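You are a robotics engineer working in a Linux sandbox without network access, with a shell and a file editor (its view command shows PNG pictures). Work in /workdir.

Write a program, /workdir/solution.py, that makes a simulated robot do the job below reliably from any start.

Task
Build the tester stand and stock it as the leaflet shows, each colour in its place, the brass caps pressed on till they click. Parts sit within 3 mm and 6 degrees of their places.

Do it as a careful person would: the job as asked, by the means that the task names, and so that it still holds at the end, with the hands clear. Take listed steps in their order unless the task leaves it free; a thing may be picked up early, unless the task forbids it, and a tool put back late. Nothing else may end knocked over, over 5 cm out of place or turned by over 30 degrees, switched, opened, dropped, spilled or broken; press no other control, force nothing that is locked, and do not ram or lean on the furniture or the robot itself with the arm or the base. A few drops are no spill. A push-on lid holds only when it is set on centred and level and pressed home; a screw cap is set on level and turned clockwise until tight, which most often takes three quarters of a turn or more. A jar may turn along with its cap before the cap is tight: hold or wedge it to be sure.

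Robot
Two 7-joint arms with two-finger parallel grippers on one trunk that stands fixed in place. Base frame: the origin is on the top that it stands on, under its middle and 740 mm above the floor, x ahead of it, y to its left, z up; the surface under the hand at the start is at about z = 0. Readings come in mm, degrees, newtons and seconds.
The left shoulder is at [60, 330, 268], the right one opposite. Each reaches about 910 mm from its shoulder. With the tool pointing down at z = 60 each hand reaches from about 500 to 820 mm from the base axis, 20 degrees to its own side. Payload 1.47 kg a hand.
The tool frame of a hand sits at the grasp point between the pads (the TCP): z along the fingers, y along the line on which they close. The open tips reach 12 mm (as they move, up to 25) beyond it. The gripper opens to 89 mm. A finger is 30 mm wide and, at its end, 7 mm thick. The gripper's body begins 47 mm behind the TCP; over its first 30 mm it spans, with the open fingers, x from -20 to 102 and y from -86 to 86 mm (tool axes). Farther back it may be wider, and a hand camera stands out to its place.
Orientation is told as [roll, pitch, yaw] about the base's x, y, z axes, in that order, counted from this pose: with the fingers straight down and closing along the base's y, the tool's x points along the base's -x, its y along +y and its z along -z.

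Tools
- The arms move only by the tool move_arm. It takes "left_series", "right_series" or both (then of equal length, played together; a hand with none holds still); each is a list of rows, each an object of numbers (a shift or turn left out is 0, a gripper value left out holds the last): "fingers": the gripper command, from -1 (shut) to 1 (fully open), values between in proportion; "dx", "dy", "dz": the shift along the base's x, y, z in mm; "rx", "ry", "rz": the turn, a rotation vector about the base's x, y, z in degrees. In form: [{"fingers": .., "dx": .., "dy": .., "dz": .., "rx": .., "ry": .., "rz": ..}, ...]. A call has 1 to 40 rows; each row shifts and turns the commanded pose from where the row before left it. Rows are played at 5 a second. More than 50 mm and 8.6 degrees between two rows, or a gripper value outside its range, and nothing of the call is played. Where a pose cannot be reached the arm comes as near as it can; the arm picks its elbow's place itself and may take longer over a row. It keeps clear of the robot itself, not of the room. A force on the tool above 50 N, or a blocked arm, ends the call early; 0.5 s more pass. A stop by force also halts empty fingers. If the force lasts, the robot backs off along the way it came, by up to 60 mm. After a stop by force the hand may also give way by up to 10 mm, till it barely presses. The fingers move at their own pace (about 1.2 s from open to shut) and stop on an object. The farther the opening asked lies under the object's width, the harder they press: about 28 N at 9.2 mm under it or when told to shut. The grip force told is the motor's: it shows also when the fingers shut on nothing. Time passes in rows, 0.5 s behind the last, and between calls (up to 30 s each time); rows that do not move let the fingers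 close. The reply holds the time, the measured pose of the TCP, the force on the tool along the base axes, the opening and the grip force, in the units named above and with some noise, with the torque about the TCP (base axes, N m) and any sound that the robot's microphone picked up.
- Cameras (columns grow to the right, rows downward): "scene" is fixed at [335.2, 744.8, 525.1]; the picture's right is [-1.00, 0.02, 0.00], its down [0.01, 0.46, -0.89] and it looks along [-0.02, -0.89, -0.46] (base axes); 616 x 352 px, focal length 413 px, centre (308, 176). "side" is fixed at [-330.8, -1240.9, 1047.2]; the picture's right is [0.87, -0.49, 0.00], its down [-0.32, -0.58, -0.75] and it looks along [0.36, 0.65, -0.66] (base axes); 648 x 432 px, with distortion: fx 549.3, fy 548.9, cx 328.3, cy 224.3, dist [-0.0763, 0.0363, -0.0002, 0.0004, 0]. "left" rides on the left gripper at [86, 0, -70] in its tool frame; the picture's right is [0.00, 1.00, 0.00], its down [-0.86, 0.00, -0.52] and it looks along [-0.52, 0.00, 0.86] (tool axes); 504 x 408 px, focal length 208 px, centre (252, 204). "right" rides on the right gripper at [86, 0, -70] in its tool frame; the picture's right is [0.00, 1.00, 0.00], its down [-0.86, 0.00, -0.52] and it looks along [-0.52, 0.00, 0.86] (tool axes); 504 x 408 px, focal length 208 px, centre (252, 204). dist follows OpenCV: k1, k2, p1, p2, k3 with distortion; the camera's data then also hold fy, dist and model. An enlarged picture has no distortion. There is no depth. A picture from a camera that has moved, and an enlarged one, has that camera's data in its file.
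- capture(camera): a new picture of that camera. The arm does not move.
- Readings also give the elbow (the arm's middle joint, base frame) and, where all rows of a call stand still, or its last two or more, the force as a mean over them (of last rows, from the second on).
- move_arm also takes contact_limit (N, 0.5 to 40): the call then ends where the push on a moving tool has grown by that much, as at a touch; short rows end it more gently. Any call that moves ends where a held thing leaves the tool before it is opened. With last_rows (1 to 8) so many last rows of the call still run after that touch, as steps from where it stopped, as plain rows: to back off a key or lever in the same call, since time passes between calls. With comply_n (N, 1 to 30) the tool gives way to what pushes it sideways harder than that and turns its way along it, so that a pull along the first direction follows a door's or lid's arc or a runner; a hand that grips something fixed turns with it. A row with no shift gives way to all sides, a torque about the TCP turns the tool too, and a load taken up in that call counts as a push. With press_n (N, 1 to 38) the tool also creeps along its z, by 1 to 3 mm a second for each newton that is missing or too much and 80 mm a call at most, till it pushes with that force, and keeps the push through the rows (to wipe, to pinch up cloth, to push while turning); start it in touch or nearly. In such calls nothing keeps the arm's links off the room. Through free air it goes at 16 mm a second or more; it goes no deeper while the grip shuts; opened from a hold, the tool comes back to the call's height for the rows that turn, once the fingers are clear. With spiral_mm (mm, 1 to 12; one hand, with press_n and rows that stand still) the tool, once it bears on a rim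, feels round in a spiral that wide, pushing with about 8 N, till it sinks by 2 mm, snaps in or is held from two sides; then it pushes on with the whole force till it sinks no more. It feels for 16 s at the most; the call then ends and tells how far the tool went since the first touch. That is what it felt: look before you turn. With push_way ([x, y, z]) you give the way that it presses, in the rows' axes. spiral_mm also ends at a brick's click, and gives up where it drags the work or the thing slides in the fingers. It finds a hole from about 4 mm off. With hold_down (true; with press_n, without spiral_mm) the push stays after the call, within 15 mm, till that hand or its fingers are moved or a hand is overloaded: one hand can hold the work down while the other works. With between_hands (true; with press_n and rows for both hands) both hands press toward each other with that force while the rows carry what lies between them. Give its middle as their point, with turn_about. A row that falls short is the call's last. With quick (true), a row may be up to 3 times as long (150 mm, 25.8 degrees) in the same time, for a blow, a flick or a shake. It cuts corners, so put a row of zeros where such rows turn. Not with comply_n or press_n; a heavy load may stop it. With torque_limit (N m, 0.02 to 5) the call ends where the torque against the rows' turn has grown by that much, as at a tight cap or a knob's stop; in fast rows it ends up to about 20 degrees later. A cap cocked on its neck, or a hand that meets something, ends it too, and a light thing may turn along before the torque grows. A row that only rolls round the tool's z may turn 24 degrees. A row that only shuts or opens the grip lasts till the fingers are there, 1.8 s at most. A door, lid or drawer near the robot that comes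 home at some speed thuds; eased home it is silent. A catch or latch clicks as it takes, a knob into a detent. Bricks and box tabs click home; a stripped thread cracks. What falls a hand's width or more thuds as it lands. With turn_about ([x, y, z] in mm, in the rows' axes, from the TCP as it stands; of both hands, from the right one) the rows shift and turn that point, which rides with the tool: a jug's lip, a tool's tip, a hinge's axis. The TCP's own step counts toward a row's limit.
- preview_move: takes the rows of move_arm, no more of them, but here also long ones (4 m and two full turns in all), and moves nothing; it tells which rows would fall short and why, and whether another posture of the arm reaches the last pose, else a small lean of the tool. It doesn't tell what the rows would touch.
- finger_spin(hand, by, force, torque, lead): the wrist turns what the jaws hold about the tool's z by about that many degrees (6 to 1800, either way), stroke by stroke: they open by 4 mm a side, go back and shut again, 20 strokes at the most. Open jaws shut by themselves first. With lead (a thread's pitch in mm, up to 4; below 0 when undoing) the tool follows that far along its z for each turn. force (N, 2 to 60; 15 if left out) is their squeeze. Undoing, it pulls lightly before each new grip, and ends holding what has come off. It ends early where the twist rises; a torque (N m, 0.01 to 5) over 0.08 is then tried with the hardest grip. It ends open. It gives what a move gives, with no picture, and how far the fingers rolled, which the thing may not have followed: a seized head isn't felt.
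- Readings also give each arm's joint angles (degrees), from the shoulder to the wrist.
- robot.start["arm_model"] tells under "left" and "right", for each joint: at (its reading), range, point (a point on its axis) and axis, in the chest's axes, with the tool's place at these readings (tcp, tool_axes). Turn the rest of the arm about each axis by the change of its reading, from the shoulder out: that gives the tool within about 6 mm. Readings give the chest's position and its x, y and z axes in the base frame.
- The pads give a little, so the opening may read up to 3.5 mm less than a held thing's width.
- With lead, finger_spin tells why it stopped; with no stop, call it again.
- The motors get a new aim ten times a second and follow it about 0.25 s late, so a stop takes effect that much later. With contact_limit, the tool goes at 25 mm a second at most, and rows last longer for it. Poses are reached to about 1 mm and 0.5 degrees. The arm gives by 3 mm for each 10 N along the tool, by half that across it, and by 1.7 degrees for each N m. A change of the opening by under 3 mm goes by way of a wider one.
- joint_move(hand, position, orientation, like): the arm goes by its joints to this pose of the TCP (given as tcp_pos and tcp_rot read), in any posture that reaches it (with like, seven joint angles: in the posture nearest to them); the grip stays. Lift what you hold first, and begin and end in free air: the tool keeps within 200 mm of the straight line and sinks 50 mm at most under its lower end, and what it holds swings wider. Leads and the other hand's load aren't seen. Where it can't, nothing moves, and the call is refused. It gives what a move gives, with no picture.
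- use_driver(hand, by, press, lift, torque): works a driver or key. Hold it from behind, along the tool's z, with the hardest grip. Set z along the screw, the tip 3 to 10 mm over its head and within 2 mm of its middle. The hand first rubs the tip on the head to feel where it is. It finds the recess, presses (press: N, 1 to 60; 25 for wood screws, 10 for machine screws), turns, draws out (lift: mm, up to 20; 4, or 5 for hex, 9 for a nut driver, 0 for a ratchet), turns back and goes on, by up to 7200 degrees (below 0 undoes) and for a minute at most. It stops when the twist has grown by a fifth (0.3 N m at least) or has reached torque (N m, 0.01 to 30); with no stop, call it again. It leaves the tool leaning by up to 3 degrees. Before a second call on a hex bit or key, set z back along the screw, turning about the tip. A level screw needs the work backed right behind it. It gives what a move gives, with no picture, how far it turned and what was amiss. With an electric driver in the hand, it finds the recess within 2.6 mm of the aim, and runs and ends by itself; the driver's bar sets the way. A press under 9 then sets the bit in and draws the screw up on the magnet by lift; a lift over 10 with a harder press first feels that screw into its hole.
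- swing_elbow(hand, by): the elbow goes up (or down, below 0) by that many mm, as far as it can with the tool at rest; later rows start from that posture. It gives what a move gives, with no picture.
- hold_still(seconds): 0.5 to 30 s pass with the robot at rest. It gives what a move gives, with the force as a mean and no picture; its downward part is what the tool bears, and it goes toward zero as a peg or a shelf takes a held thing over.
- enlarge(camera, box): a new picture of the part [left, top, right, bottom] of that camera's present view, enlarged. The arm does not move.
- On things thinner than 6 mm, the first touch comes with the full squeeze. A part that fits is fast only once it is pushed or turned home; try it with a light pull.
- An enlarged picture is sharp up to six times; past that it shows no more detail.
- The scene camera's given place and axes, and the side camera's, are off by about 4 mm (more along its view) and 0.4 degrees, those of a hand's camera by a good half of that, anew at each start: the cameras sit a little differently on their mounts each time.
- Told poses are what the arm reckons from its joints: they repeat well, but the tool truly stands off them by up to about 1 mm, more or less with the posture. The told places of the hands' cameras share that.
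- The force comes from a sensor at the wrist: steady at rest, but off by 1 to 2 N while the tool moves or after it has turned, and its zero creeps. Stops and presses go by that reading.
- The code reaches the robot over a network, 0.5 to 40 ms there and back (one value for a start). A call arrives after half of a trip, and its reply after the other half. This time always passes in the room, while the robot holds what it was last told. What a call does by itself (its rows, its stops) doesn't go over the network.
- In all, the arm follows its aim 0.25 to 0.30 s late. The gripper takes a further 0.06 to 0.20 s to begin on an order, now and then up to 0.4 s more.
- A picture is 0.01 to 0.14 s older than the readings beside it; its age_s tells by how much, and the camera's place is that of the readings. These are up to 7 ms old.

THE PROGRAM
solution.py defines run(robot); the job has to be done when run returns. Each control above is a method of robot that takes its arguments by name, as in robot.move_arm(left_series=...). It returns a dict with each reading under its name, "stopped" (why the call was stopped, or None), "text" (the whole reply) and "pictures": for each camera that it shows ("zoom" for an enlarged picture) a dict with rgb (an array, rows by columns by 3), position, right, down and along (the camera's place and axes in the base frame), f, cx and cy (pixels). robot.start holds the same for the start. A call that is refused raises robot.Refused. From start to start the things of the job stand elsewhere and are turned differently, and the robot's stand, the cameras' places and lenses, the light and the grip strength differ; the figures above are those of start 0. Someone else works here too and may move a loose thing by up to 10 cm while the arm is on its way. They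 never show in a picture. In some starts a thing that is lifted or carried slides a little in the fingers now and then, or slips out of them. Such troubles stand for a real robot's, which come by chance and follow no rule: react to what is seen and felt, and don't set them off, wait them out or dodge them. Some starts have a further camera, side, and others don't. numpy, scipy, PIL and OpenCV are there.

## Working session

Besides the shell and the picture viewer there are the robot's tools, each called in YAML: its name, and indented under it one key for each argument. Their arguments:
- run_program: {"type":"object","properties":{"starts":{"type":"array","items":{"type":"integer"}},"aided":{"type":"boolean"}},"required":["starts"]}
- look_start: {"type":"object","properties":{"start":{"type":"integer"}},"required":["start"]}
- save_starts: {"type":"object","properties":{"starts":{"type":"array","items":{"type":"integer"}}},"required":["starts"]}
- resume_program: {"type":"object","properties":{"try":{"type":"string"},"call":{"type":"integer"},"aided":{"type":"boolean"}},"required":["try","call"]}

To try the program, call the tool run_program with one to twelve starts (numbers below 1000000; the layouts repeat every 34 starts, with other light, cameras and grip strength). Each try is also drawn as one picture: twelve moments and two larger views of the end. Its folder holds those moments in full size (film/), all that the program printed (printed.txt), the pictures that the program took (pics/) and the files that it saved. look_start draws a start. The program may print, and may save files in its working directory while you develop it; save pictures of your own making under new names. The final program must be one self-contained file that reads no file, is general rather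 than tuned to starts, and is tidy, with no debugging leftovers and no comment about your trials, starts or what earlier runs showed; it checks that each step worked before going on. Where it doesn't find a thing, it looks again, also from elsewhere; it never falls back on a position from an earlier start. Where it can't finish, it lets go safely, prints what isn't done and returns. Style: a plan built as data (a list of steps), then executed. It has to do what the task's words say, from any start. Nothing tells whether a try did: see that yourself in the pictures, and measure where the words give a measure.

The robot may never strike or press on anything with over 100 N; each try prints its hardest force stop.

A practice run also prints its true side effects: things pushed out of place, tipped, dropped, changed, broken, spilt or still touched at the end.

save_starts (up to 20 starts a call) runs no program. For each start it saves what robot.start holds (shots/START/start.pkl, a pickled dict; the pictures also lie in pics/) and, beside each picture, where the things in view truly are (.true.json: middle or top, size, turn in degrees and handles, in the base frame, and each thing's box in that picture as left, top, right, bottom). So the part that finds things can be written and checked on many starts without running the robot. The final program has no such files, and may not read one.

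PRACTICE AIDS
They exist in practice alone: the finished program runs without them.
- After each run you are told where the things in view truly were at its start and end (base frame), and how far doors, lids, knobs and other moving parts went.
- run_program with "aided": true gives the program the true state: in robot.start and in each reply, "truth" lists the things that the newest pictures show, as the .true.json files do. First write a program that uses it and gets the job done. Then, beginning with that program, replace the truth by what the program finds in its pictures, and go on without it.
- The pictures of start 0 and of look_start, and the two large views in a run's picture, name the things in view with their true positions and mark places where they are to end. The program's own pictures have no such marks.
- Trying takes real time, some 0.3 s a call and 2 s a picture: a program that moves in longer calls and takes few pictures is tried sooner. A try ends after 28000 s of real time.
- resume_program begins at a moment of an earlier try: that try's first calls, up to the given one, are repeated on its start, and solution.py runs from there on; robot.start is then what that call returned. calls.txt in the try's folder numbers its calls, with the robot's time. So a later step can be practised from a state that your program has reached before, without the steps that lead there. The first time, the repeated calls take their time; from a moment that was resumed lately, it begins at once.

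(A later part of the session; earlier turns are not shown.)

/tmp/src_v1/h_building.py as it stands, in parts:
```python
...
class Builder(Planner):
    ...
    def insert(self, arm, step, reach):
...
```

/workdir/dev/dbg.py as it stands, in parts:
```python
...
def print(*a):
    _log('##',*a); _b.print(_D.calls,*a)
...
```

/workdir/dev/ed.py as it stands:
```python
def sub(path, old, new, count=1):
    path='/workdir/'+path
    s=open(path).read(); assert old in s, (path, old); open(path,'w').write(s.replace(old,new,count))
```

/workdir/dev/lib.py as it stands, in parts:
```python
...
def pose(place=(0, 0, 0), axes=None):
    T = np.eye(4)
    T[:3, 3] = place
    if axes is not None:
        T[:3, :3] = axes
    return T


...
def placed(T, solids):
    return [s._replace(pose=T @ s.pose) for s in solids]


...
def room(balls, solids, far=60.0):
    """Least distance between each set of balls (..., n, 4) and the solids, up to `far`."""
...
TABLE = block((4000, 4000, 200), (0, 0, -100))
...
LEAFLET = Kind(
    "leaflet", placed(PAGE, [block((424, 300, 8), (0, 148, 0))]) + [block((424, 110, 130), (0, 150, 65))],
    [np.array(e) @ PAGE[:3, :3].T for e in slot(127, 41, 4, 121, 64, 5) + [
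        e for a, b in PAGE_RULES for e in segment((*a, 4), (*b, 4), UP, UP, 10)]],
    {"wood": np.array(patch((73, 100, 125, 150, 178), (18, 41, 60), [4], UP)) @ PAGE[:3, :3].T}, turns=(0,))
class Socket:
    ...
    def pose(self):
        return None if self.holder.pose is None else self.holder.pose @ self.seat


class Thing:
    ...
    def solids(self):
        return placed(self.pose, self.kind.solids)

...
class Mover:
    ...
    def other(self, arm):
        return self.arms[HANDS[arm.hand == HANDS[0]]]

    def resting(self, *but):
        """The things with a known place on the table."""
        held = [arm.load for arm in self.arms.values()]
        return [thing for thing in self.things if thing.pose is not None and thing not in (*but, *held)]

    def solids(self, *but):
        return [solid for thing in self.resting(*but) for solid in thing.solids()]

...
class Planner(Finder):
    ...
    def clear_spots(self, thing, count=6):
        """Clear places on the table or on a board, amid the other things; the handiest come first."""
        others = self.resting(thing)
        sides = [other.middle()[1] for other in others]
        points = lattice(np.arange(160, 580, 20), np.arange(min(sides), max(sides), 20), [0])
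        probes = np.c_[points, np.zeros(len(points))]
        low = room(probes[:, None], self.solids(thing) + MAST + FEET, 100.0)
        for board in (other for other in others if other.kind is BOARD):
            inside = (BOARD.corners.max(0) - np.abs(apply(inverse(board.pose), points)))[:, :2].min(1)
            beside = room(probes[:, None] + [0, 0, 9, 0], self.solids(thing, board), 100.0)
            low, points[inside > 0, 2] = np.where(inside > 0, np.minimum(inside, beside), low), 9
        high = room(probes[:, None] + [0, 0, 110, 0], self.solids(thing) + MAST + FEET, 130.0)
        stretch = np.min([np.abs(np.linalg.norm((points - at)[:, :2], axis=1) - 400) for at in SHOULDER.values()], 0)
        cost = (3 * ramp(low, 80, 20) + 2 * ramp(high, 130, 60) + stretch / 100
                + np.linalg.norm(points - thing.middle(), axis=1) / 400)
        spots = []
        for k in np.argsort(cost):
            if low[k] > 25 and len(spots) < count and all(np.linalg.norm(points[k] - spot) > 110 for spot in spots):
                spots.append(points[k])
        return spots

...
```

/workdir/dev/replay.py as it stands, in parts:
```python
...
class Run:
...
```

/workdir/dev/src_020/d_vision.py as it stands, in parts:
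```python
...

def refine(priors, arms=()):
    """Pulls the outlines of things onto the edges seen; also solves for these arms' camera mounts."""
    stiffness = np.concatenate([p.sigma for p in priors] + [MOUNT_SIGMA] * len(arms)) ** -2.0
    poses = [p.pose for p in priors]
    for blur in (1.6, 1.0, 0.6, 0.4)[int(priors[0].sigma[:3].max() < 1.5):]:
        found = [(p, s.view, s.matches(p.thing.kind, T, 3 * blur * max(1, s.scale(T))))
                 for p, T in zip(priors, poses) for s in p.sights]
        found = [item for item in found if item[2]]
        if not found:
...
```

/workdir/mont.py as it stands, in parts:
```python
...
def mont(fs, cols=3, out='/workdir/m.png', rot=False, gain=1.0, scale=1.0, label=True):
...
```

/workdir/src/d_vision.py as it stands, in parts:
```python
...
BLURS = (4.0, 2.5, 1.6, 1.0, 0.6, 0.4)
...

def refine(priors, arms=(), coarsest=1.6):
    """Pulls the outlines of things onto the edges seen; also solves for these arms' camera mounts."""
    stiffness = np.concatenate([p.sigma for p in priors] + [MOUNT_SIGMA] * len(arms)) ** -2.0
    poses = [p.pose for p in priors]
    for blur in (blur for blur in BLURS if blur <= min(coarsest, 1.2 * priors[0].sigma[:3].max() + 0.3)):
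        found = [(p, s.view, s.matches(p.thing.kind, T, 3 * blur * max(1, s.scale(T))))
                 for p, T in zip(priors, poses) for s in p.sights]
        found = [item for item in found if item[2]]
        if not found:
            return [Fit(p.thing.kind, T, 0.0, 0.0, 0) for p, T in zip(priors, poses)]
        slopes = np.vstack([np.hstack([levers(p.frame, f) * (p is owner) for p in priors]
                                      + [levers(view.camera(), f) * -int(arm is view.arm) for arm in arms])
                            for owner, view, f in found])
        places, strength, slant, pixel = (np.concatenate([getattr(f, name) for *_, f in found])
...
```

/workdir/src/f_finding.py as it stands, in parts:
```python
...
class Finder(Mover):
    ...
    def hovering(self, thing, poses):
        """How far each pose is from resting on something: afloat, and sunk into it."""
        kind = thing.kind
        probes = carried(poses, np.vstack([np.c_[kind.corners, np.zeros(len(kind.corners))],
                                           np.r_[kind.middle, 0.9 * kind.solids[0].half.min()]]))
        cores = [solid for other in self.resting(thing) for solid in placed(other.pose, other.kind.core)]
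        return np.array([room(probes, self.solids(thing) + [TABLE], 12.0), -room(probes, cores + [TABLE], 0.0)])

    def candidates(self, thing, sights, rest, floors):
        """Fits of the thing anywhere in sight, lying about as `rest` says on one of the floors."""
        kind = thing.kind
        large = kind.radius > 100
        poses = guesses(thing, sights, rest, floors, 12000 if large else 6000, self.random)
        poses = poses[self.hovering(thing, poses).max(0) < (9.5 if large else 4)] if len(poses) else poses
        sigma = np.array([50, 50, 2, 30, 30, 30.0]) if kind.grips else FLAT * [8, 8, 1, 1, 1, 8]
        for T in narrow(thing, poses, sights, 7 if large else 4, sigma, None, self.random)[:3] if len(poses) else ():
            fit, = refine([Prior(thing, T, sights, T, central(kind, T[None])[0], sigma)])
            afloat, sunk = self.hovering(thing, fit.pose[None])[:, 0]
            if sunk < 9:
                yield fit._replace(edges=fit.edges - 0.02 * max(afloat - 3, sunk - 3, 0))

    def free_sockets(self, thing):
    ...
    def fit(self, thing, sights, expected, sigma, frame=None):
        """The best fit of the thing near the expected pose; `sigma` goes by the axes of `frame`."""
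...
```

```bash
cd /workdir && python3 - <<'E'
import sys; sys.path.insert(0,'dev')
from ed import sub
sub('src/d_vision.py','''def refine(priors, arms=(), coarsest=1.6):''','''def refine(priors, arms=()):''')
sub('src/d_vision.py','''    for blur in (blur for blur in BLURS if blur <= min(coarsest, 1.2 * priors[0].sigma[:3].max() + 0.3)):
''','''    for blur in BLURS[0 if arms else 2 if priors[0].sigma[:3].max() > 1.5 else 3:]:
''')
sub('src/f_finding.py','''        cores = [solid for other in self.resting(thing) for solid in placed(other.pose, other.kind.core)]
        return np.array([room(probes, self.solids(thing) + [TABLE], 12.0), -room(probes, cores + [TABLE], 0.0)])
''','''        others = self.resting(thing)
        floors = [solid for other in others if other.kind is not LEAFLET for solid in other.solids()]
        cores = [solid for other in others for solid in placed(other.pose, other.kind.core)]
        return np.array([room(probes, floors + [TABLE], 15.0), -room(probes, cores + [TABLE], 0.0)])

    def supported(self, thing, fit):
        """The fit, marked down as far as it has the thing afloat or sunk into something."""
        flaw = self.hovering(thing, fit.pose[None]).max()
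        return fit._replace(edges=max(fit.edges - 0.02 * max(flaw - 3, 0), 0) * (flaw < 12))
''')
sub('src/f_finding.py','''            afloat, sunk = self.hovering(thing, fit.pose[None])[:, 0]
            if sunk < 9:
                yield fit._replace(edges=fit.edges - 0.02 * max(afloat - 3, sunk - 3, 0))
''','''            yield self.supported(thing, fit)
''')
E
python3 dev/caps.py 024
```

```text
0 480 t0 r lean 0 T p -0.1 c 3 G 80 [ 0. -0.  0.] S 81 [-0.1 -0.   0.2] post 72 [-0.1 -0.2  0.2 -0.1  0.1] d [ 0.1  0.4 -0.4]
0 512 t0 l lean -30 T p 0.3 c 11 G 67 [-0.1  0.  -0. ] S 68 [-0.7  0.   0.8] post 68 [ 0.3 -0.3  0.2  0.1  0.4] d [  0.4   0.5 -10.1]
1 514 t0 r lean 0 T p 0.1 c 17 G 81 [-0.2 -0.   0. ] S 81 [-0.6 -0.   0.4] post 65 [0.2 0.4 0.  0.2 1. ] d [ -0.4   0.6 -10.2]
1 537 t0 r lean 8 T p -0.0 c 3 G 75 [0.1 0.  0.1] S 75 [ 0.1 -0.   0.1] post 75 [ 0.1  0.2 -0.1  0.1 -0.1] d [ 0.4  0.2 -0.3]
10 622 t0 r lean 0 T p 0.1 c 3 G 79 [-0.3  0.  -0.1] S 79 [-0.5  0.   0.1] post 73 [ 0.1 -0.2  0.1  0.1 -0.5] d [-0.1  0.6 -0.8]
10 687 t1 l lean 8 T p 0.9 c 3 G 66 [0.4 0.  0.6] S 69 [-0.3 -0.   1.6] post 67 [-0.2 -0.5 -0.1 -0.   0.3] d [ 0.7 -1.1 -0.4]
11 525 t0 r lean 0 T p -0.0 c 3 G 68 [-0.2 -0.  -0.2] S 69 [-0.1 -0.  -0.2] post 66 [ 0.1 -0.1 -0.1  0.1  0.4] d [ 1.9  1.  -0.3]
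11 554 t0 r lean -22 T p 0.3 c 11 G 65 [-0.  -0.   0.1] S 66 [-0.4  0.   0.4] post 68 [ 0.2 -0.2  0.   0.   0.6] d [  0.7  -0.7 -10.1]
12 503 t0 r lean 0 T p 0.5 c 9 G 69 [-0.4 -0.  -0.3] S 69 [-0.6 -0.  -0.2] post 64 [0.5 0.1 0.2 0.1 0.2] d [ 0.5  0.2 -9.9]
12 553 t0 l lean -37 F p 10.1 c 30 G 71 [-0.   0.   0.1] S 75 [-0.9  0.   1.2] post 70 [ 0.3  0.4 -0.2  0.1  0.3] d [ 1.1 -1.2 -0.3]
12 580 t0 l lean -37 T p 0.4 c 17 G 70 [-0.  0.  0.] S 74 [-0.7 -0.   1. ] post 68 [ 0.4  0.2 -0.2  0.2  0.1] d [  1.5  -0.5 -10.1]
3 643 t0 l lean 15 F p 10.1 c 30 G 74 [-0.1 -0.  -0. ] S 76 [-0.5  0.   0.3] post 69 [-0.3  0.4 -0.2 -0.1 -0.1] d [-2.7  1.4 -0.2]
3 654 t0 l lean 15 T p 0.1 c 3 G 75 [-0.1 -0.   0. ] S 76 [-0.4 -0.   0.3] post 70 [-0.3  0.3 -0.1  0.1 -0.3] d [ 0.4 -0.3  0.2]
3 679 t0 r lean -15 T p 0.3 c 3 G 77 [0.  0.  0.1] S 78 [-0.5  0.   0.7] post 75 [ 0.3  0.3 -0.1  0.2  0.1] d [ 1.2  0.1 -0.1]
4 531 t0 l lean 0 T p -0.4 c 3 G 71 [-0.2  0.   0. ] S 71 [-0.8 -0.   0.7] post 65 [ 0.3  0.4 -0.  -0.   0.5] d [ 0.4 -0.3 -1. ]
4 559 t0 l lean -37 T p 0.3 c 7 G 69 [ 0.  -0.   0.2] S 72 [-1.   0.   1.5] post 73 [ 0.6 -0.  -0.1  0.2 -0.1] d [  0.4   0.4 -10.1]
6 527 t0 r lean 0 T p 0.6 c 3 G 62 [-0.1  0.   0. ] S 63 [-0.6 -0.   0.7] post 71 [-0.4 -0.1  0.1 -0.3  0.4] d [ 1.8  1.4 -0.1]
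6 548 t0 r lean 8 T p 0.1 c 3 G 68 [-0.1 -0.   0. ] S 69 [-0.3 -0.   0.3] post 72 [ 0.3 -0.1  0.   0.1  0.1] d [ 0.8  0.5 -0.1]
7 517 t0 r lean 0 F p 12.1 c 30 G 73 [ 0.5 -0.   0.9] S 80 [-1.3 -0.   3. ] post 72 [-0.4  0.2  0.1 -0.3  0. ] d [ 1.3 -1.   0. ]
7 548 t0 r lean 0 T p 1.7 c 23 G 76 [-0.2  0.   0.2] S 80 [-1.5 -0.   1.6] post 76 [-0.5  0.4  0.1 -0.4 -0.1] d [  1.3   1.  -10. ]
7 649 t2 l lean 0 F p 10.4 c 30 G 76 [-0.  -0.  -0.1] S 77 [ 0.5  0.1 -0.7] post 72 [ 0.3  0.4 -0.1  0.3  0.8] d [-1.8  0.1  0.1]
7 688 t2 l lean 0 F p 14.7 c 30 G 70 [-0.  -0.   0.1] S 71 [-0.5 -0.   0.6] post 68 [ 0.6  0.4 -0.1  0.5  1.1] d [-1.6  0.9 -0.2]
7 748 t9 r lean 15 F p -6.2 c 3 G 55 [-0.5  0.  -0.5] S 56 [ 0.3  0.  -1.6] post 66 [ 0.3 -0.2  0.1  0.7 -0.1] d [ 1.1  0.2 -5.9]
7 793 t9 r lean 15 F p 3.3 c 34 G 66 [-0.1 -0.  -0.1] S 67 [-0.1 -0.  -0.1] post 71 [ 0.4 -0.1  0.2  0.8 -0.1] d [ 2.5  3.5 -1.4]
7 807 t9 r lean 15 F p -0.5 c 5 G 67 [0.7 0.  0.7] S 70 [-0.4 -0.   2.2] post 69 [ 0.4 -0.3  0.3  0.9 -0.4] d [ 2.   1.4 -1.1]
7 875 t0 r lean 0 F p 14.5 c 30 G 61 [ 0. -0. -0.] S 62 [-5.1 -0.   4.2] post 74 [ 1.   0.  -0.   0.9 -0.2] d [-1.6  0.   0.1]
7 914 t0 r lean 0 F p 14.4 c 30 G 69 [-0.  0. -0.] S 69 [-0.  -0.1  0.1] post 79 [ 1.  -0.3  0.   0.9 -0.4] d [-1.6  0.3 -0.1]
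7 953 t0 r lean 0 F p 10.3 c 30 G 79 [0. 0. 0.] S 79 [-0.   0.   0.1] post 73 [ 0.8 -0.3  0.   0.6 -0.5] d [-2.3 -0.4 -0. ]
7 994 t0 r lean 0 F p 10.3 c 30 G 77 [-0.  0. -0.] S 74 [-0.6 -1.7  0.6] post 77 [ 1.  -0.4  0.   0.8 -0.6] d [-1.7 -0.7 -0.3]
8 647 t0 l lean -8 T p 0.5 c 11 G 64 [-0.2 -0.  -0. ] S 67 [-0.9 -0.   0.7] post 66 [0.2 0.5 0.1 0.  0.6] d [  1.6   0.6 -10. ]
8 697 t0 l lean 30 F p 6.2 c 31 G 64 [-0.1  0.   0.2] S 63 [-2.7 -0.   3.2] post 0 [ 0. -0.  0. -0. -0.] d [-2.4  0.5  0.2]
8 738 t0 l lean 30 F p 7.1 c 30 G 69 [ 0.1  0.  -0.1] S 77 [ 1.3  0.  -1.4] post 0 [-0.  0. -0.  0.  0.] d [-2.   1.8  0.3]
8 749 t0 l lean 30 T p -0.1 c 3 G 70 [ 0.1  0.  -0.1] S 77 [ 1.1  0.  -1.3] post 0 [ 0. -0. -0.  0.  0.] d [ 1.2 -0.1 -0.2]
9 583 t0 l lean 0 T p 0.3 c 3 G 68 [-0.3 -0.  -0.2] S 69 [-0.6  0.   0. ] post 70 [-0.2 -0.1  0.  -0.2  0.3] d [ 1.3 -1.5 -0.1]
9 619 t32 l lean -8 T p 0.5 c 17 G 77 [-0.3  0.  -0.4] S 74 [ 0.6 -0.  -1.3] post 72 [0.2 0.1 0.  0.1 0.8] d [  0.1  -0.4 -10.2]
```

```bash
cd /workdir && awk '$1>=596 && $1<=712' runs/024_start7/log.txt | grep -vE "play . 2 |play . 4 |swing" | cut -c1-190 | awk 'NR<=75'
```

```text
 596  930   fit brass cap [596] 58/43 n54 STILL [-0.2 -0.7  0.2  0.  -0.  -0. ] 
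 596  930   fit brass cap [596] 68/37 n53 LOOSE [ 0.3  0.1  1.1  4.2 -3.4 -0.2] 
 596  930   fit brass cap [596] 60/61 n54 STANDING [-0.8 -1.3 -0.1  0.  -0.   0.4] 
 596  930   fit brass cap [594, 596] 68/50 n109 STILL [ 0.5  1.   0.  -0.  -0.  -0.3] 
 596  930   fit brass cap [594, 596] 76/44 n108 LOOSE [ 0.7  1.2  0.8  5.4 -4.  -0.4] 
 596  930   fit brass cap [594, 596] 69/49 n109 STANDING [-0.1  0.   0.2 -0.   0.  -0.1] 
 597  933   play l 8 [  0.1   0.  -21.7  -0.   -0.   -0.2] w38.9 F [ 0.  -0.4  0.8] err [ 0.1 -0.1  0.2  0.1 -0.1  0.2] moved [  0.    0.2 -21. ] 
 598  934   play l 1 [0. 0. 0. 0. 0. 0.] w22.7 F [0.1 0.  0.6] err [ 0.2 -0.1  0.3  0.2 -0.1  0.2] moved [0.1 0.  0.1] 
 599  936   play l 8 [  0.   0. 120.   0.   0.   0.] w22.7 F [0.2 0.1 0.1] err [ 0.1 -0.1 -0.5  0.  -0.1  0.2] moved [ -0.1   0.  119.2] 
 603  942   fit brass cap [602, 603] 58/49 n60 GRIPPED [-1.1 -0.  -0.8 -0.   0.1  0.1] 
 603  942   fit brass cap [602, 603] 64/50 n62 SLID [-2.6 -0.   0.6 -0.   0.3  0.1] 
 603  942   fit brass cap [602, 603] 76/48 n62 SLIPPED [ 3.2 -0.  -5.6 -0.2  5.1  0.6] 
 603  942   fit base [602, 603] 78/75 n143 FIRM [-0.6 -0.9  0.2 -0.  -0.   0. ] 
 603  942   fit base [602, 603] 78/75 n142 FLAT [-0.7 -1.   0.2  0.  -0.   0.1] 
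 603  942   fit forked post [602, 603] 76/2 n158 SWAYED [ 0.2  0.4 -0.1  0.   0.3  0.1] BAD
 606  944   fit brass cap [605, 606] 75/48 n65 GRIPPED [-0.   0.6  0.1 -0.   0.1  0.2] 
 606  944   fit brass cap [605, 606] 76/44 n62 SLID [-0.5 -0.   0.7 -0.   0.3  0.1] 
 606  944   fit brass cap [605, 606] 77/43 n63 SLIPPED [-0.1  0.2  0.4 -0.1  1.1  0.4] 
 609  946   fit brass cap [608, 609] 67/44 n67 GRIPPED [ 0.   0.2  0.   0.   0.1 -0.1] 
 609  946   fit brass cap [608, 609] 75/31 n61 SLID [-2.3 -0.   3.1  0.   0.7 -0.1] 
 609  946   fit brass cap [608, 609] 79/26 n60 SLIPPED [-1.1  0.   2.   0.   2.7 -0.2] 
 609  946   fit base [608, 609] 76/59 n135 FIRM [ 0.  -0.3  0.1 -0.  -0.   0. ] 
 609  946   fit base [608, 609] 76/59 n136 FLAT [ 0.  -0.3  0.2  0.  -0.   0.1] 
 609  946   fit forked post [608, 609] 69/2 n171 SWAYED [ 0.2  0.6 -0.1 -0.   0.2  0.2] BAD
 612  949   fit brass cap [611, 612] 76/50 n71 GRIPPED [-0.  -0.  -0.1 -0.   0.   0.1] 
 612  949   fit brass cap [611, 612] 77/52 n69 SLID [ 0.5  0.1 -0.7 -0.   0.1  0.1] 
 612  949   fit brass cap [611, 612] 78/52 n70 SLIPPED [ 0.7  0.  -0.8 -0.1  0.6  0.3] 
 615  950   fit base [614, 615] 74/75 n134 FIRM [ 0.2  0.   0.1  0.  -0.   0.1] 
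 615  950   fit base [614, 615] 74/75 n134 FLAT [ 0.2 -0.   0.1  0.   0.   0.1] 
 615  950   fit forked post [614, 615] 69/2 n147 SWAYED [ 0.2 -0.  -0.1 -0.1  0.2  0. ] BAD
 616  952   play l 1 [ -2.5   0.9 -26.   -0.6   5.1  -0.9] w22.7 F [-0.2 -0.6  0.2] err [0.1 1.  0.1 0.1 0.2 0. ] moved [ -2.2   1.7 -25.9] 
 618  952   fit base [617, 618] 77/76 n141 FIRM [-0.2 -0.   0.1  0.   0.  -0.1] 
 618  952   fit base [617, 618] 77/80 n140 FLAT [-0.2 -0.   0.1  0.   0.  -0.1] 
 618  952   fit forked post [614, 615, 617, 618] 72/2 n252 SWAYED [ 0.3  0.4 -0.1 -0.1  0.3  0.8] BAD
 619  953   play l 1 [ 0.3 -0.9 -1.2 -0.1 -0.1  0.7] w22.7 F [0.3 0.  0. ] err [-0.3  0.8  0.4  0.2  0.2 -0.2] moved [-0.1 -1.1 -0.9] 
 620  955   play l 16 [  0.    0.  -15.3   0.    0.    0. ] w22.7 F [-0.3 -0.1  0.4] err [0. 0. 0. 0. 0. 0.] moved [ 0.4 -0.5 -4. ] stopped in row 7 (left hand): the force on the tool change
 622  958   play l 14 [  0.    0.  -13.5   0.    0.    0. ] w22.7 F [-0.1 -0.1  0.3] err [0. 0. 0. 0. 0. 0.] moved [ 0.4 -0.6 -2.3] stopped in row 7 (left hand): the force on the tool change
 624  960   play l 14 [  0.   0. -14.   0.   0.   0.] w22.7 F [-0.6  0.2  0.6] err [0. 0. 0. 0. 0. 0.] moved [ 0.5 -0.7 -2.5] stopped in row 6 (left hand): the force on the tool changed by a
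 626  963   play l 14 [  0.    0.  -13.9   0.    0.    0. ] w22.7 F [0.5 0.1 0.3] err [0. 0. 0. 0. 0. 0.] moved [ 0.3 -0.4 -2.6] stopped in row 6 (left hand): the force on the tool changed b
 628  966   play l 14 [  0.    0.  -13.9   0.    0.    0. ] w22.7 F [0.3 0.  0.2] err [0. 0. 0. 0. 0. 0.] moved [ 0.1 -0.5 -2.6] stopped in row 6 (left hand): the force on the tool changed b
 630  968   play l 14 [  0.    0.  -13.6   0.    0.    0. ] w22.7 F [-0.4  0.2  0.8] err [0. 0. 0. 0. 0. 0.] moved [ 0.5 -0.3 -2.1] stopped in row 6 (left hand): the force on the tool change
 632  971   play l 14 [  0.    0.  -13.8   0.    0.    0. ] w22.7 F [0.2 0.  0.6] err [0. 0. 0. 0. 0. 0.] moved [ 0.4 -0.2 -2.5] stopped in row 6 (left hand): the force on the tool changed b
 634  974   play l 14 [  0.    0.  -13.7   0.    0.    0. ] w22.7 F [-0.1  0.2  0.8] err [0. 0. 0. 0. 0. 0.] moved [ 0.6 -0.5 -2.3] stopped in row 6 (left hand): the force on the tool change
 636  976   play l 14 [  0.    0.  -13.4   0.    0.    0. ] w22.7 F [-0.8  0.2  0.3] err [0. 0. 0. 0. 0. 0.] moved [ 0.4  0.1 -2.2] stopped in row 6 (left hand): the force on the tool change
 638  979   play l 14 [  0.    0.  -13.7   0.    0.    0. ] w22.7 F [ 0.  -0.2  0.7] err [0. 0. 0. 0. 0. 0.] moved [ 0.4 -0.4 -2.5] stopped in row 6 (left hand): the force on the tool change
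 640  982   play l 14 [  0.    0.  -13.7   0.    0.    0. ] w22.7 F [-0.2  0.1  0.7] err [0. 0. 0. 0. 0. 0.] moved [ 0.5 -0.2 -2.4] stopped in row 6 (left hand): the force on the tool change
 642  985   play l 15 [  0.    0.  -14.2   0.    0.    0. ] w22.7 F [-0.1 -0.2  1. ] err [0. 0. 0. 0. 0. 0.] moved [ 0.1 -0.2 -2.8] stopped in row 7 (left hand): the force on the tool change
 644  987   play l 14 [  0.    0.  -13.7   0.    0.    0. ] w22.7 F [-0.3  0.   1. ] err [0. 0. 0. 0. 0. 0.] moved [ 0.3 -0.4 -2.4] stopped in row 6 (left hand): the force on the tool change
 646  990   play l 14 [  0.    0.  -13.9   0.    0.    0. ] w22.7 F [-0.4 -0.2  0.9] err [0. 0. 0. 0. 0. 0.] moved [ 0.5 -0.6 -2.6] stopped in row 6 (left hand): the force on the tool change
 648  992   play l 14 [  0.    0.  -13.8   0.    0.    0. ] w22.7 F [-0.1  0.2  0.6] err [0. 0. 0. 0. 0. 0.] moved [ 0.6  0.2 -2.4] stopped in row 6 (left hand): the force on the tool change
 649  993 SINK brass cap at +110 mm False proud 10.4 calls 30 at [-0.3  0.3 10.3 -0.   0.3  0.6]
 651  993   fit brass cap [650, 651] 58/30 n62 GRIPPED [-0.1 -0.  -0.2 -0.  -0.   0.1] 
 651  993   fit brass cap [650, 651] 62/49 n63 SLID [-5.1 -0.   3.7 -0.   0.6  0.1] 
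 651  993   fit brass cap [650, 651] 74/46 n62 SLIPPED [ 1.8 -0.  -3.7 -0.1  7.   0.4] 
 654  995   fit brass cap [653, 654] 70/46 n62 GRIPPED [-0.  -0.   0.1  0.   0.  -0.1] 
 654  995   fit brass cap [653, 654] 71/40 n63 SLID [-0.5 -0.   0.6  0.   0.  -0.1] 
 654  995   fit brass cap [653, 654] 70/46 n63 SLIPPED [ 1.9  0.3 -2.9 -0.1 -2.6  0.2] 
 654  995   fit base [653, 654] 76/60 n159 FIRM [ 0.2  0.1  0.1  0.  -0.   0. ] 
 654  995   fit base [653, 654] 76/60 n159 FLAT [ 0.2  0.1  0.1  0.  -0.   0.1] 
 654  995   fit forked post [653, 654] 69/2 n180 SWAYED [ 0.3  0.4 -0.  -0.   0.3  0.3] BAD
 657  997   fit base [656, 657] 75/60 n114 FIRM [-0. -0.  0.  0.  0. -0.] 
 657  997   fit base [656, 657] 75/60 n115 FLAT [-0.1 -0.   0.1  0.   0.  -0. ] 
 657  997   fit forked post [653, 654, 656, 657] 68/2 n303 SWAYED [ 0.6  0.4  0.  -0.1  0.5  1.1] BAD
 658  998   play l 1 [ 0.7  0.7 -0.8  0.2  0.1  0.7] w22.7 F [ 0.  -0.2  2.5] err [-0.  -0.4  0.7 -0.   0.  -0.2] moved [0.2 0.7 0.1] 
 659  999   play l 16 [  0.    0.  -15.9   0.    0.    0. ] w22.7 F [-0.2  0.   1.3] err [0. 0. 0. 0. 0. 0.] moved [0.4 0.  0. ] stopped in row 4 (left hand): the force on the tool changed b
 661 1002   play l 19 [  0.    0.  -18.3   0.    0.    0. ] w22.7 F [-0.1 -0.1  0.8] err [0. 0. 0. 0. 0. 0.] moved [ 0.4 -0.1 -2.5] stopped in row 6 (left hand): the force on the tool change
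 663 1004   play l 18 [  0.    0.  -17.8   0.    0.    0. ] w22.7 F [-0.4 -0.5  1. ] err [0. 0. 0. 0. 0. 0.] moved [-0.1  0.  -2.1] stopped in row 6 (left hand): the force on the tool change
 665 1007   play l 18 [  0.    0.  -17.9   0.    0.    0. ] w22.7 F [-0.3  0.2  1. ] err [0. 0. 0. 0. 0. 0.] moved [ 0.2 -0.4 -2. ] stopped in row 6 (left hand): the force on the tool change
 667 1010   play l 19 [  0.    0.  -18.6   0.    0.    0. ] w22.7 F [ 0.  -0.2  0.9] err [0. 0. 0. 0. 0. 0.] moved [-0.1 -0.1 -2.8] stopped in row 6 (left hand): the force on the tool change
 669 1012   play l 19 [  0.    0.  -18.3   0.    0.    0. ] w22.7 F [0.  0.3 1. ] err [0. 0. 0. 0. 0. 0.] moved [ 0.  -0.2 -2.4] stopped in row 6 (left hand): the force on the tool changed b
 671 1015   play l 18 [  0.    0.  -17.9   0.    0.    0. ] w22.7 F [0.1 0.  0.7] err [0. 0. 0. 0. 0. 0.] moved [-0.4  0.  -2.2] stopped in row 7 (left hand): the force on the tool changed b
 673 1018   play l 18 [  0.    0.  -17.6   0.    0.    0. ] w22.7 F [-0.1 -0.6  0.8] err [0. 0. 0. 0. 0. 0.] moved [ 0.5 -0.9 -1.7] stopped in row 6 (left hand): the force on the tool change
 675 1021   play l 19 [  0.    0.  -18.4   0.    0.    0. ] w22.7 F [0.2 0.5 0.9] err [0. 0. 0. 0. 0. 0.] moved [ 0.2 -0.4 -2.8] stopped in row 6 (left hand): the force on the tool changed b
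 677 1023   play l 19 [  0.    0.  -18.8   0.    0.    0. ] w22.7 F [-0.4  0.2  0.6] err [0. 0. 0. 0. 0. 0.] moved [ 0.3 -0.3 -3. ] stopped in row 6 (left hand): the force on the tool change
 679 1026   play l 19 [  0.    0.  -18.8   0.    0.    0. ] w22.7 F [0.  0.4 1.1] err [0. 0. 0. 0. 0. 0.] moved [ 0.1 -0.5 -3. ] stopped in row 6 (left hand): the force on the tool changed b
```

```bash
cd /workdir/dev && python3 - <<'E'
from replay import *
R=Run('024_start7')
ims=[]
for n in (596,603,615,618,651,657):
    im=cv2.imread(R.P[n]); im=np.clip(im*1.4,0,255).astype(np.uint8); cv2.putText(im,str(n),(3,13),0,.45,(0,255,255),1); ims.append(im)
mont(ims,3)
E
```

```text
(no output)
```

View /workdir/m.png

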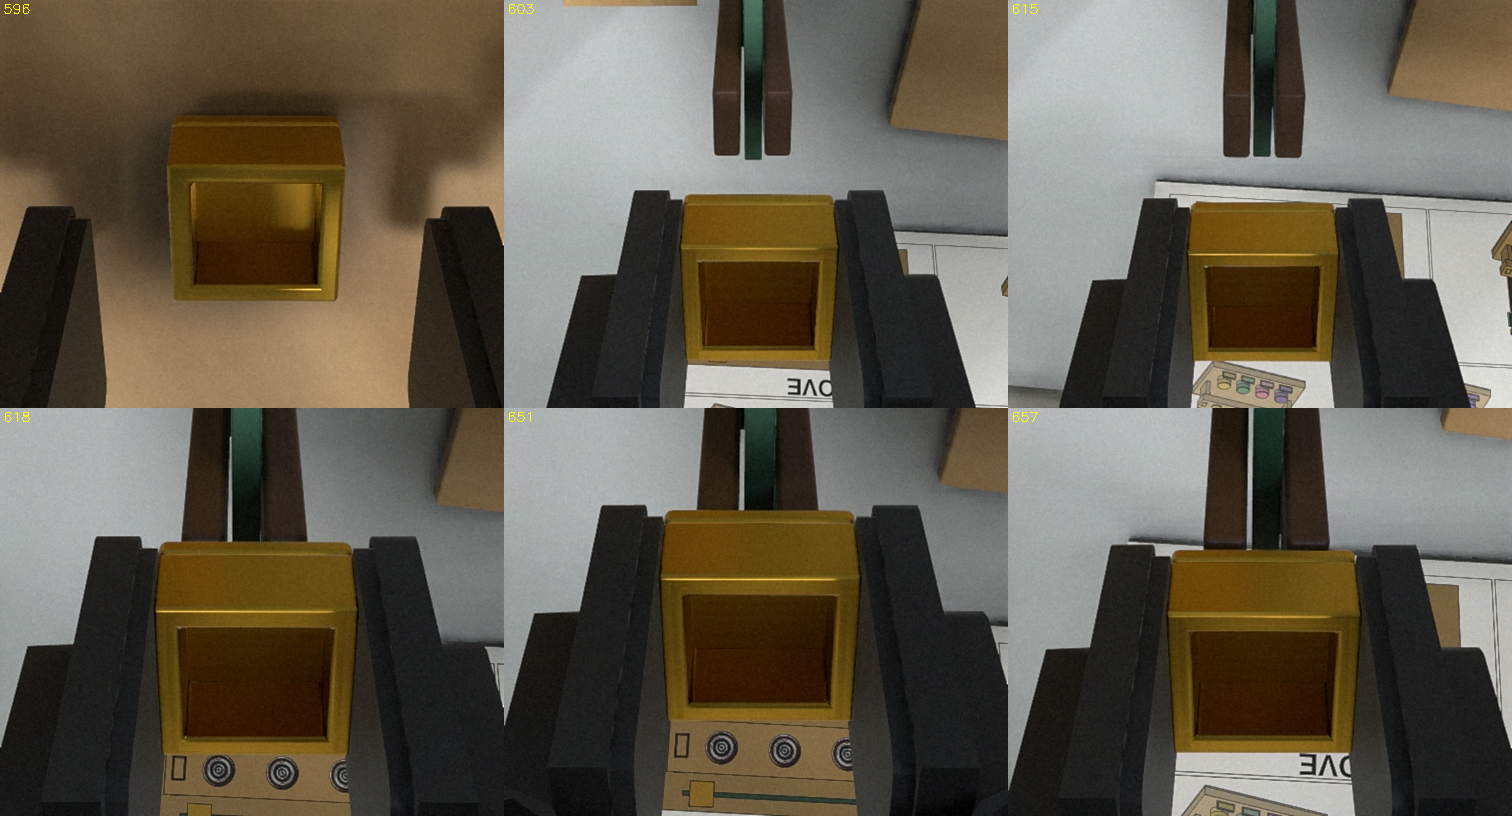

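```bash
cd /workdir && awk '$1>=548 && $1<=596' runs/024_start7/log.txt | grep -vE "play . 2 |play . 4 |swing|fit (base|rack|board)" | grep -E "cap|##|PICK|EXAM|TEXT" | cut -c1-170; awk '$1>=688' runs/024_start7/log.txt | grep -E "##|PICK|EXAM|TEXT|search brass" | cut -c1-170; grep -n "PICK brass" runs/02[234]*/log.txt | grep -v "tilt 0 .* tilt 0" | cut -c1-200
```

```text
 548  849 SINK brass cap at -110 mm True proud 1.7 calls 23 at [ 0.2  0.7  1.7  0.1 -0.3  0. ]
 552  852 PICK brass cap [317. 225.  16.] tilt 0 right 0.4 w23.2 lean 0 to [319. -25. 229.] tilt 0
 555  854   fit brass cap [555] 74/88 n55 STILL [ 0.2  0.7 -0.1 -0.   0.   0.6] 
 555  854   fit brass cap [555] 79/88 n55 LOOSE [-0.2  0.7 -1.1  0.1  0.9  0.9] 
 555  854   fit brass cap [555] 76/88 n55 STANDING [ 0.3  0.  -0.1 -0.   0.   0.1] 
 557  859   fit brass cap [557] 71/89 n54 STILL [-0.4 -0.2  0.3 -0.   0.   0. ] 
 557  859   fit brass cap [557] 72/89 n54 LOOSE [-0.3 -0.2  0.6 -0.5  0.7  0.2] 
 557  859   fit brass cap [557] 71/89 n54 STANDING [-0.3 -0.   0.1 -0.   0.  -0.1] 
 557  859   fit brass cap [555, 557] 76/93 n109 STILL [ 0.5  0.1  0.4 -0.   0.  -0. ] 
 557  859   fit brass cap [555, 557] 77/93 n109 LOOSE [ 0.9  0.1  1.1 -0.4  0.4  0. ] 
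 557  859   fit brass cap [555, 557] 77/93 n109 STANDING [-0.4  0.   0.5 -0.   0.  -0. ] 
 561  868    TEXT heard: thud
 561  868 ## brass cap at +110 mm: the brass cap slipped out of the fingers
 564  871   fit brass cap [564] 28/0 n34  [1.9 0.5 0.2 0.2 0.1 0.2] BAD
 564  871   search brass cap ('71/90 n53', [343.0, 147.0, 19.0], 21) 
 564  871   fit brass cap [564] 61/90 n53 STILL [-0.4 -0.  -0.1  0.   0.   0.4] 
 564  871   fit brass cap [564] 67/90 n53 LOOSE [-0.7  0.2 -0.3  1.9  3.2  2.1] 
 564  871   fit brass cap [564] 68/90 n53 STILL [ 0.  -0.  -0.   0.   0.   0.2] 
 592  923   fit brass cap [586, 588, 590, 592] 41/86 n288 STILL [ 0.5 -0.5 -0.3  0.   0.  -0. ] 
 592  923   fit brass cap [586, 588, 590, 592] 62/85 n292 LOOSE [-0.5 -1.  -1.7 -2.2 15.4 -2. ] 
 592  923   fit brass cap [586, 588, 590, 592] 0/0 n0  [ 0. -0. -0.  0.  0.  0.] BAD
 592  923   search brass cap ('66/86 n293', [342.0, 146.0, 17.0], 3) 
 592  923   fit brass cap [586, 588, 590, 592] 67/34 n293  [-0.1 -0.  -1.1  0.1 -1.9 -0.1] 
 592  923   fit brass cap [586, 588, 590, 592] 66/86 n292 STILL [-0.  0. -0. -0.  0.  0.] 
 592  923 EXAMINED brass cap ([342.0, 146.0, 17.0], 3)
 592  923 PICK brass cap [342. 146.  17.] tilt 2 left 0.5 w23.2 lean 0 to [319. -25. 229.] tilt 0
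 594  926   fit brass cap [594] 68/42 n55 STILL [-0.2  0.  -0.1  0.  -0.  -0.1] 
 594  926   fit brass cap [594] 82/46 n55 LOOSE [-0.6 -0.8 -2.   7.3 -5.9  0. ] 
 594  926   fit brass cap [594] 72/41 n55 STANDING [ 0.4  0.4 -0.1 -0.   0.   0.6] 
 596  930   fit brass cap [596] 58/43 n54 STILL [-0.2 -0.7  0.2  0.  -0.  -0. ] 
 596  930   fit brass cap [596] 68/37 n53 LOOSE [ 0.3  0.1  1.1  4.2 -3.4 -0.2] 
 596  930   fit brass cap [596] 60/61 n54 STANDING [-0.8 -1.3 -0.1  0.  -0.   0.4] 
 596  930   fit brass cap [594, 596] 68/50 n109 STILL [ 0.5  1.   0.  -0.  -0.  -0.3] 
 596  930   fit brass cap [594, 596] 76/44 n108 LOOSE [ 0.7  1.2  0.8  5.4 -4.  -0.4] 
 596  930   fit brass cap [594, 596] 69/49 n109 STANDING [-0.1  0.   0.2 -0.   0.  -0.1] 
 691 1039 ## brass cap at +110 mm: the brass cap does not go in
 704 1060   search brass cap ('47/77 n41', [551.0, -2.0, 22.0], 93) 
 704 1060 EXAMINED brass cap ([323.0, -23.0, 240.0], 0)
 704 1060 PICK brass cap [323. -23. 240.] tilt 0 left 0.7 w23.2 lean 0 to [321. -25. 229.] tilt 0
 708 1067 ## brass cap at +110 mm: the brass cap has moved
 731 1105 PICK brass cap [323. -19. 227.] tilt 9 right 1.2 w23.2 lean 15 to [321. -25. 229.] tilt 0
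 816 1203 ## brass cap at +110 mm: the forked post is not where it was
 829 1221 PICK brass cap [ 458. -223.    7.] tilt 0 right 0.7 w23.2 lean 0 to [318. -25. 229.] tilt 0
 997 1427 ## brass cap at +110 mm: the brass cap does not go in
1001 1432 ## CAPPED
runs/022_start2/log.txt:740: 522  817 PICK brass cap [289. 309.  13.] tilt 27 left 0.9 w23.2 lean 8 to [ 304. -251.  229.] tilt 0
runs/024_start10/log.txt:1115: 667 1084 PICK brass cap [294. 372.   7.] tilt 1 left 0.5 w23.2 lean 8 to [ 350. -230.  228.] tilt 0
runs/024_start7/log.txt:917: 592  923 PICK brass cap [342. 146.  17.] tilt 2 left 0.5 w23.2 lean 0 to [319. -25. 229.] tilt 0
runs/024_start7/log.txt:1141: 731 1105 PICK brass cap [323. -19. 227.] tilt 9 right 1.2 w23.2 lean 15 to [321. -25. 229.] tilt 0
runs/024_start9/log.txt:992: 587  960 PICK brass cap [451. 278.  14.] tilt 32 left 0.9 w23.2 lean -8 to [ 345. -219.  228.] tilt 0
```

```bash
cd /workdir && grep -h "slipped out" runs/0{13,15,16,20,22,24}*/log.txt | grep -o "the .* slipped" | sed -E 's/(purple|pink|green|yellow) //' | sort | uniq -c; grep -h "PICK" runs/0{13,15,16,20,22,24}*/log.txt | sed -E 's/(purple|pink|green|yellow) //' | awk '{print $4}' | sort | uniq -c; for f in runs/0{22,24}*/log.txt; do grep -B3 "brass cap slipped" $f | cut -c1-150; done
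```

```text
      3 the brass cap slipped
      2 the cheek slipped
      1 the cream jar slipped
      1 the forked post slipped
      2 the serum bottle slipped
      4 the shelf slipped
      1 the {thing} slipped
     43 brass
     33 cheek
     65 cream
     31 forked
     16 header
     61 name
     63 serum
     16 shelf
 562  861   play l 1 [0. 0. 0. 0. 0. 0.] w23.1 F [0.  0.2 0.1] err [-0.  -0.3 -0.2  0.1  0.2 -0.2] moved [ 0.   0.  -0.1] 
 563  863   play l 8 [  0.   0. 140.   0.   0.   0.] w23.1 F [ 0.   0.3 -1.3] err [ 0.2 -0.1 -1.1  0.2  0.3 -0.2] moved [  0.2   0.2 139.1] 
 564  866    TEXT heard: thud
 564  866 ## brass cap at -110 mm: the brass cap slipped out of the fingers
 632 1020   fit brass cap [630, 632] 75/92 n110 STANDING [ 0.1 -0.3  0.3  0.   0.   0.1] 
 633 1023   play l 8 [  0.3  -0.  -21.6   0.    0.    0.2] w38.9 F [-0.2 -0.1  0.1] err [ 0.2  0.  -0.1  0.1  0.   0. ] moved [  0.6   0.3 -22. ] 
 634 1024   play l 1 [0. 0. 0. 0. 0. 0.] w22.9 F [-0.1 -0.1  0. ] err [ 0.2  0.  -0.1  0.1  0.   0. ] moved [0. 0. 0.] 
 635 1027 ## brass cap at +110 mm: the brass cap slipped out of the fingers
 559  862   play r 1 [0. 0. 0. 0. 0. 0.] w22.7 F [ 0.1 -0.2  0.2] err [ 0.1  0.4  0.7 -0.   0.1 -0.2] moved [0.  0.1 1.2] 
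 560  864   play r 8 [  0.   0. 120.   0.   0.   0.] w22.7 F [-0.2 -0.2 -0.5] err [ 0.1  0.1  0.2 -0.   0.1 -0.2] moved [  0.   -0.3 119.5] 
 561  868    TEXT heard: thud
 561  868 ## brass cap at +110 mm: the brass cap slipped out of the fingers
```

```bash
cd /workdir/dev && python3 - <<'E'
from replay import *
R=Run('024_start7')
ims=[]
ks=sorted(R.L)
print([k for k in ks if k>700])
for n in (733,744,833,841,844,922):
    n=min(ks,key=lambda k:abs(k-n))
    im=cv2.imread(R.P[n]); im=np.clip(im*1.4,0,255).astype(np.uint8); cv2.putText(im,str(n),(3,13),0,.45,(0,255,255),1); ims.append(im)
mont(ims,3)
E
```

```text
[702, 704, 706, 708, 711, 715, 718, 720, 722, 725, 727, 729, 731, 733, 735, 740, 741, 743, 744, 749, 750, 753, 754, 756, 757, 794, 795, 798, 799, 801, 802, 808, 809, 812, 813, 815, 816, 820, 821, 826, 827, 829, 831, 833, 839, 840, 842, 843, 876, 877, 879, 880, 882, 883, 915, 916, 918, 919, 921, 922, 954, 955, 957, 958, 960, 961, 995, 996]
```

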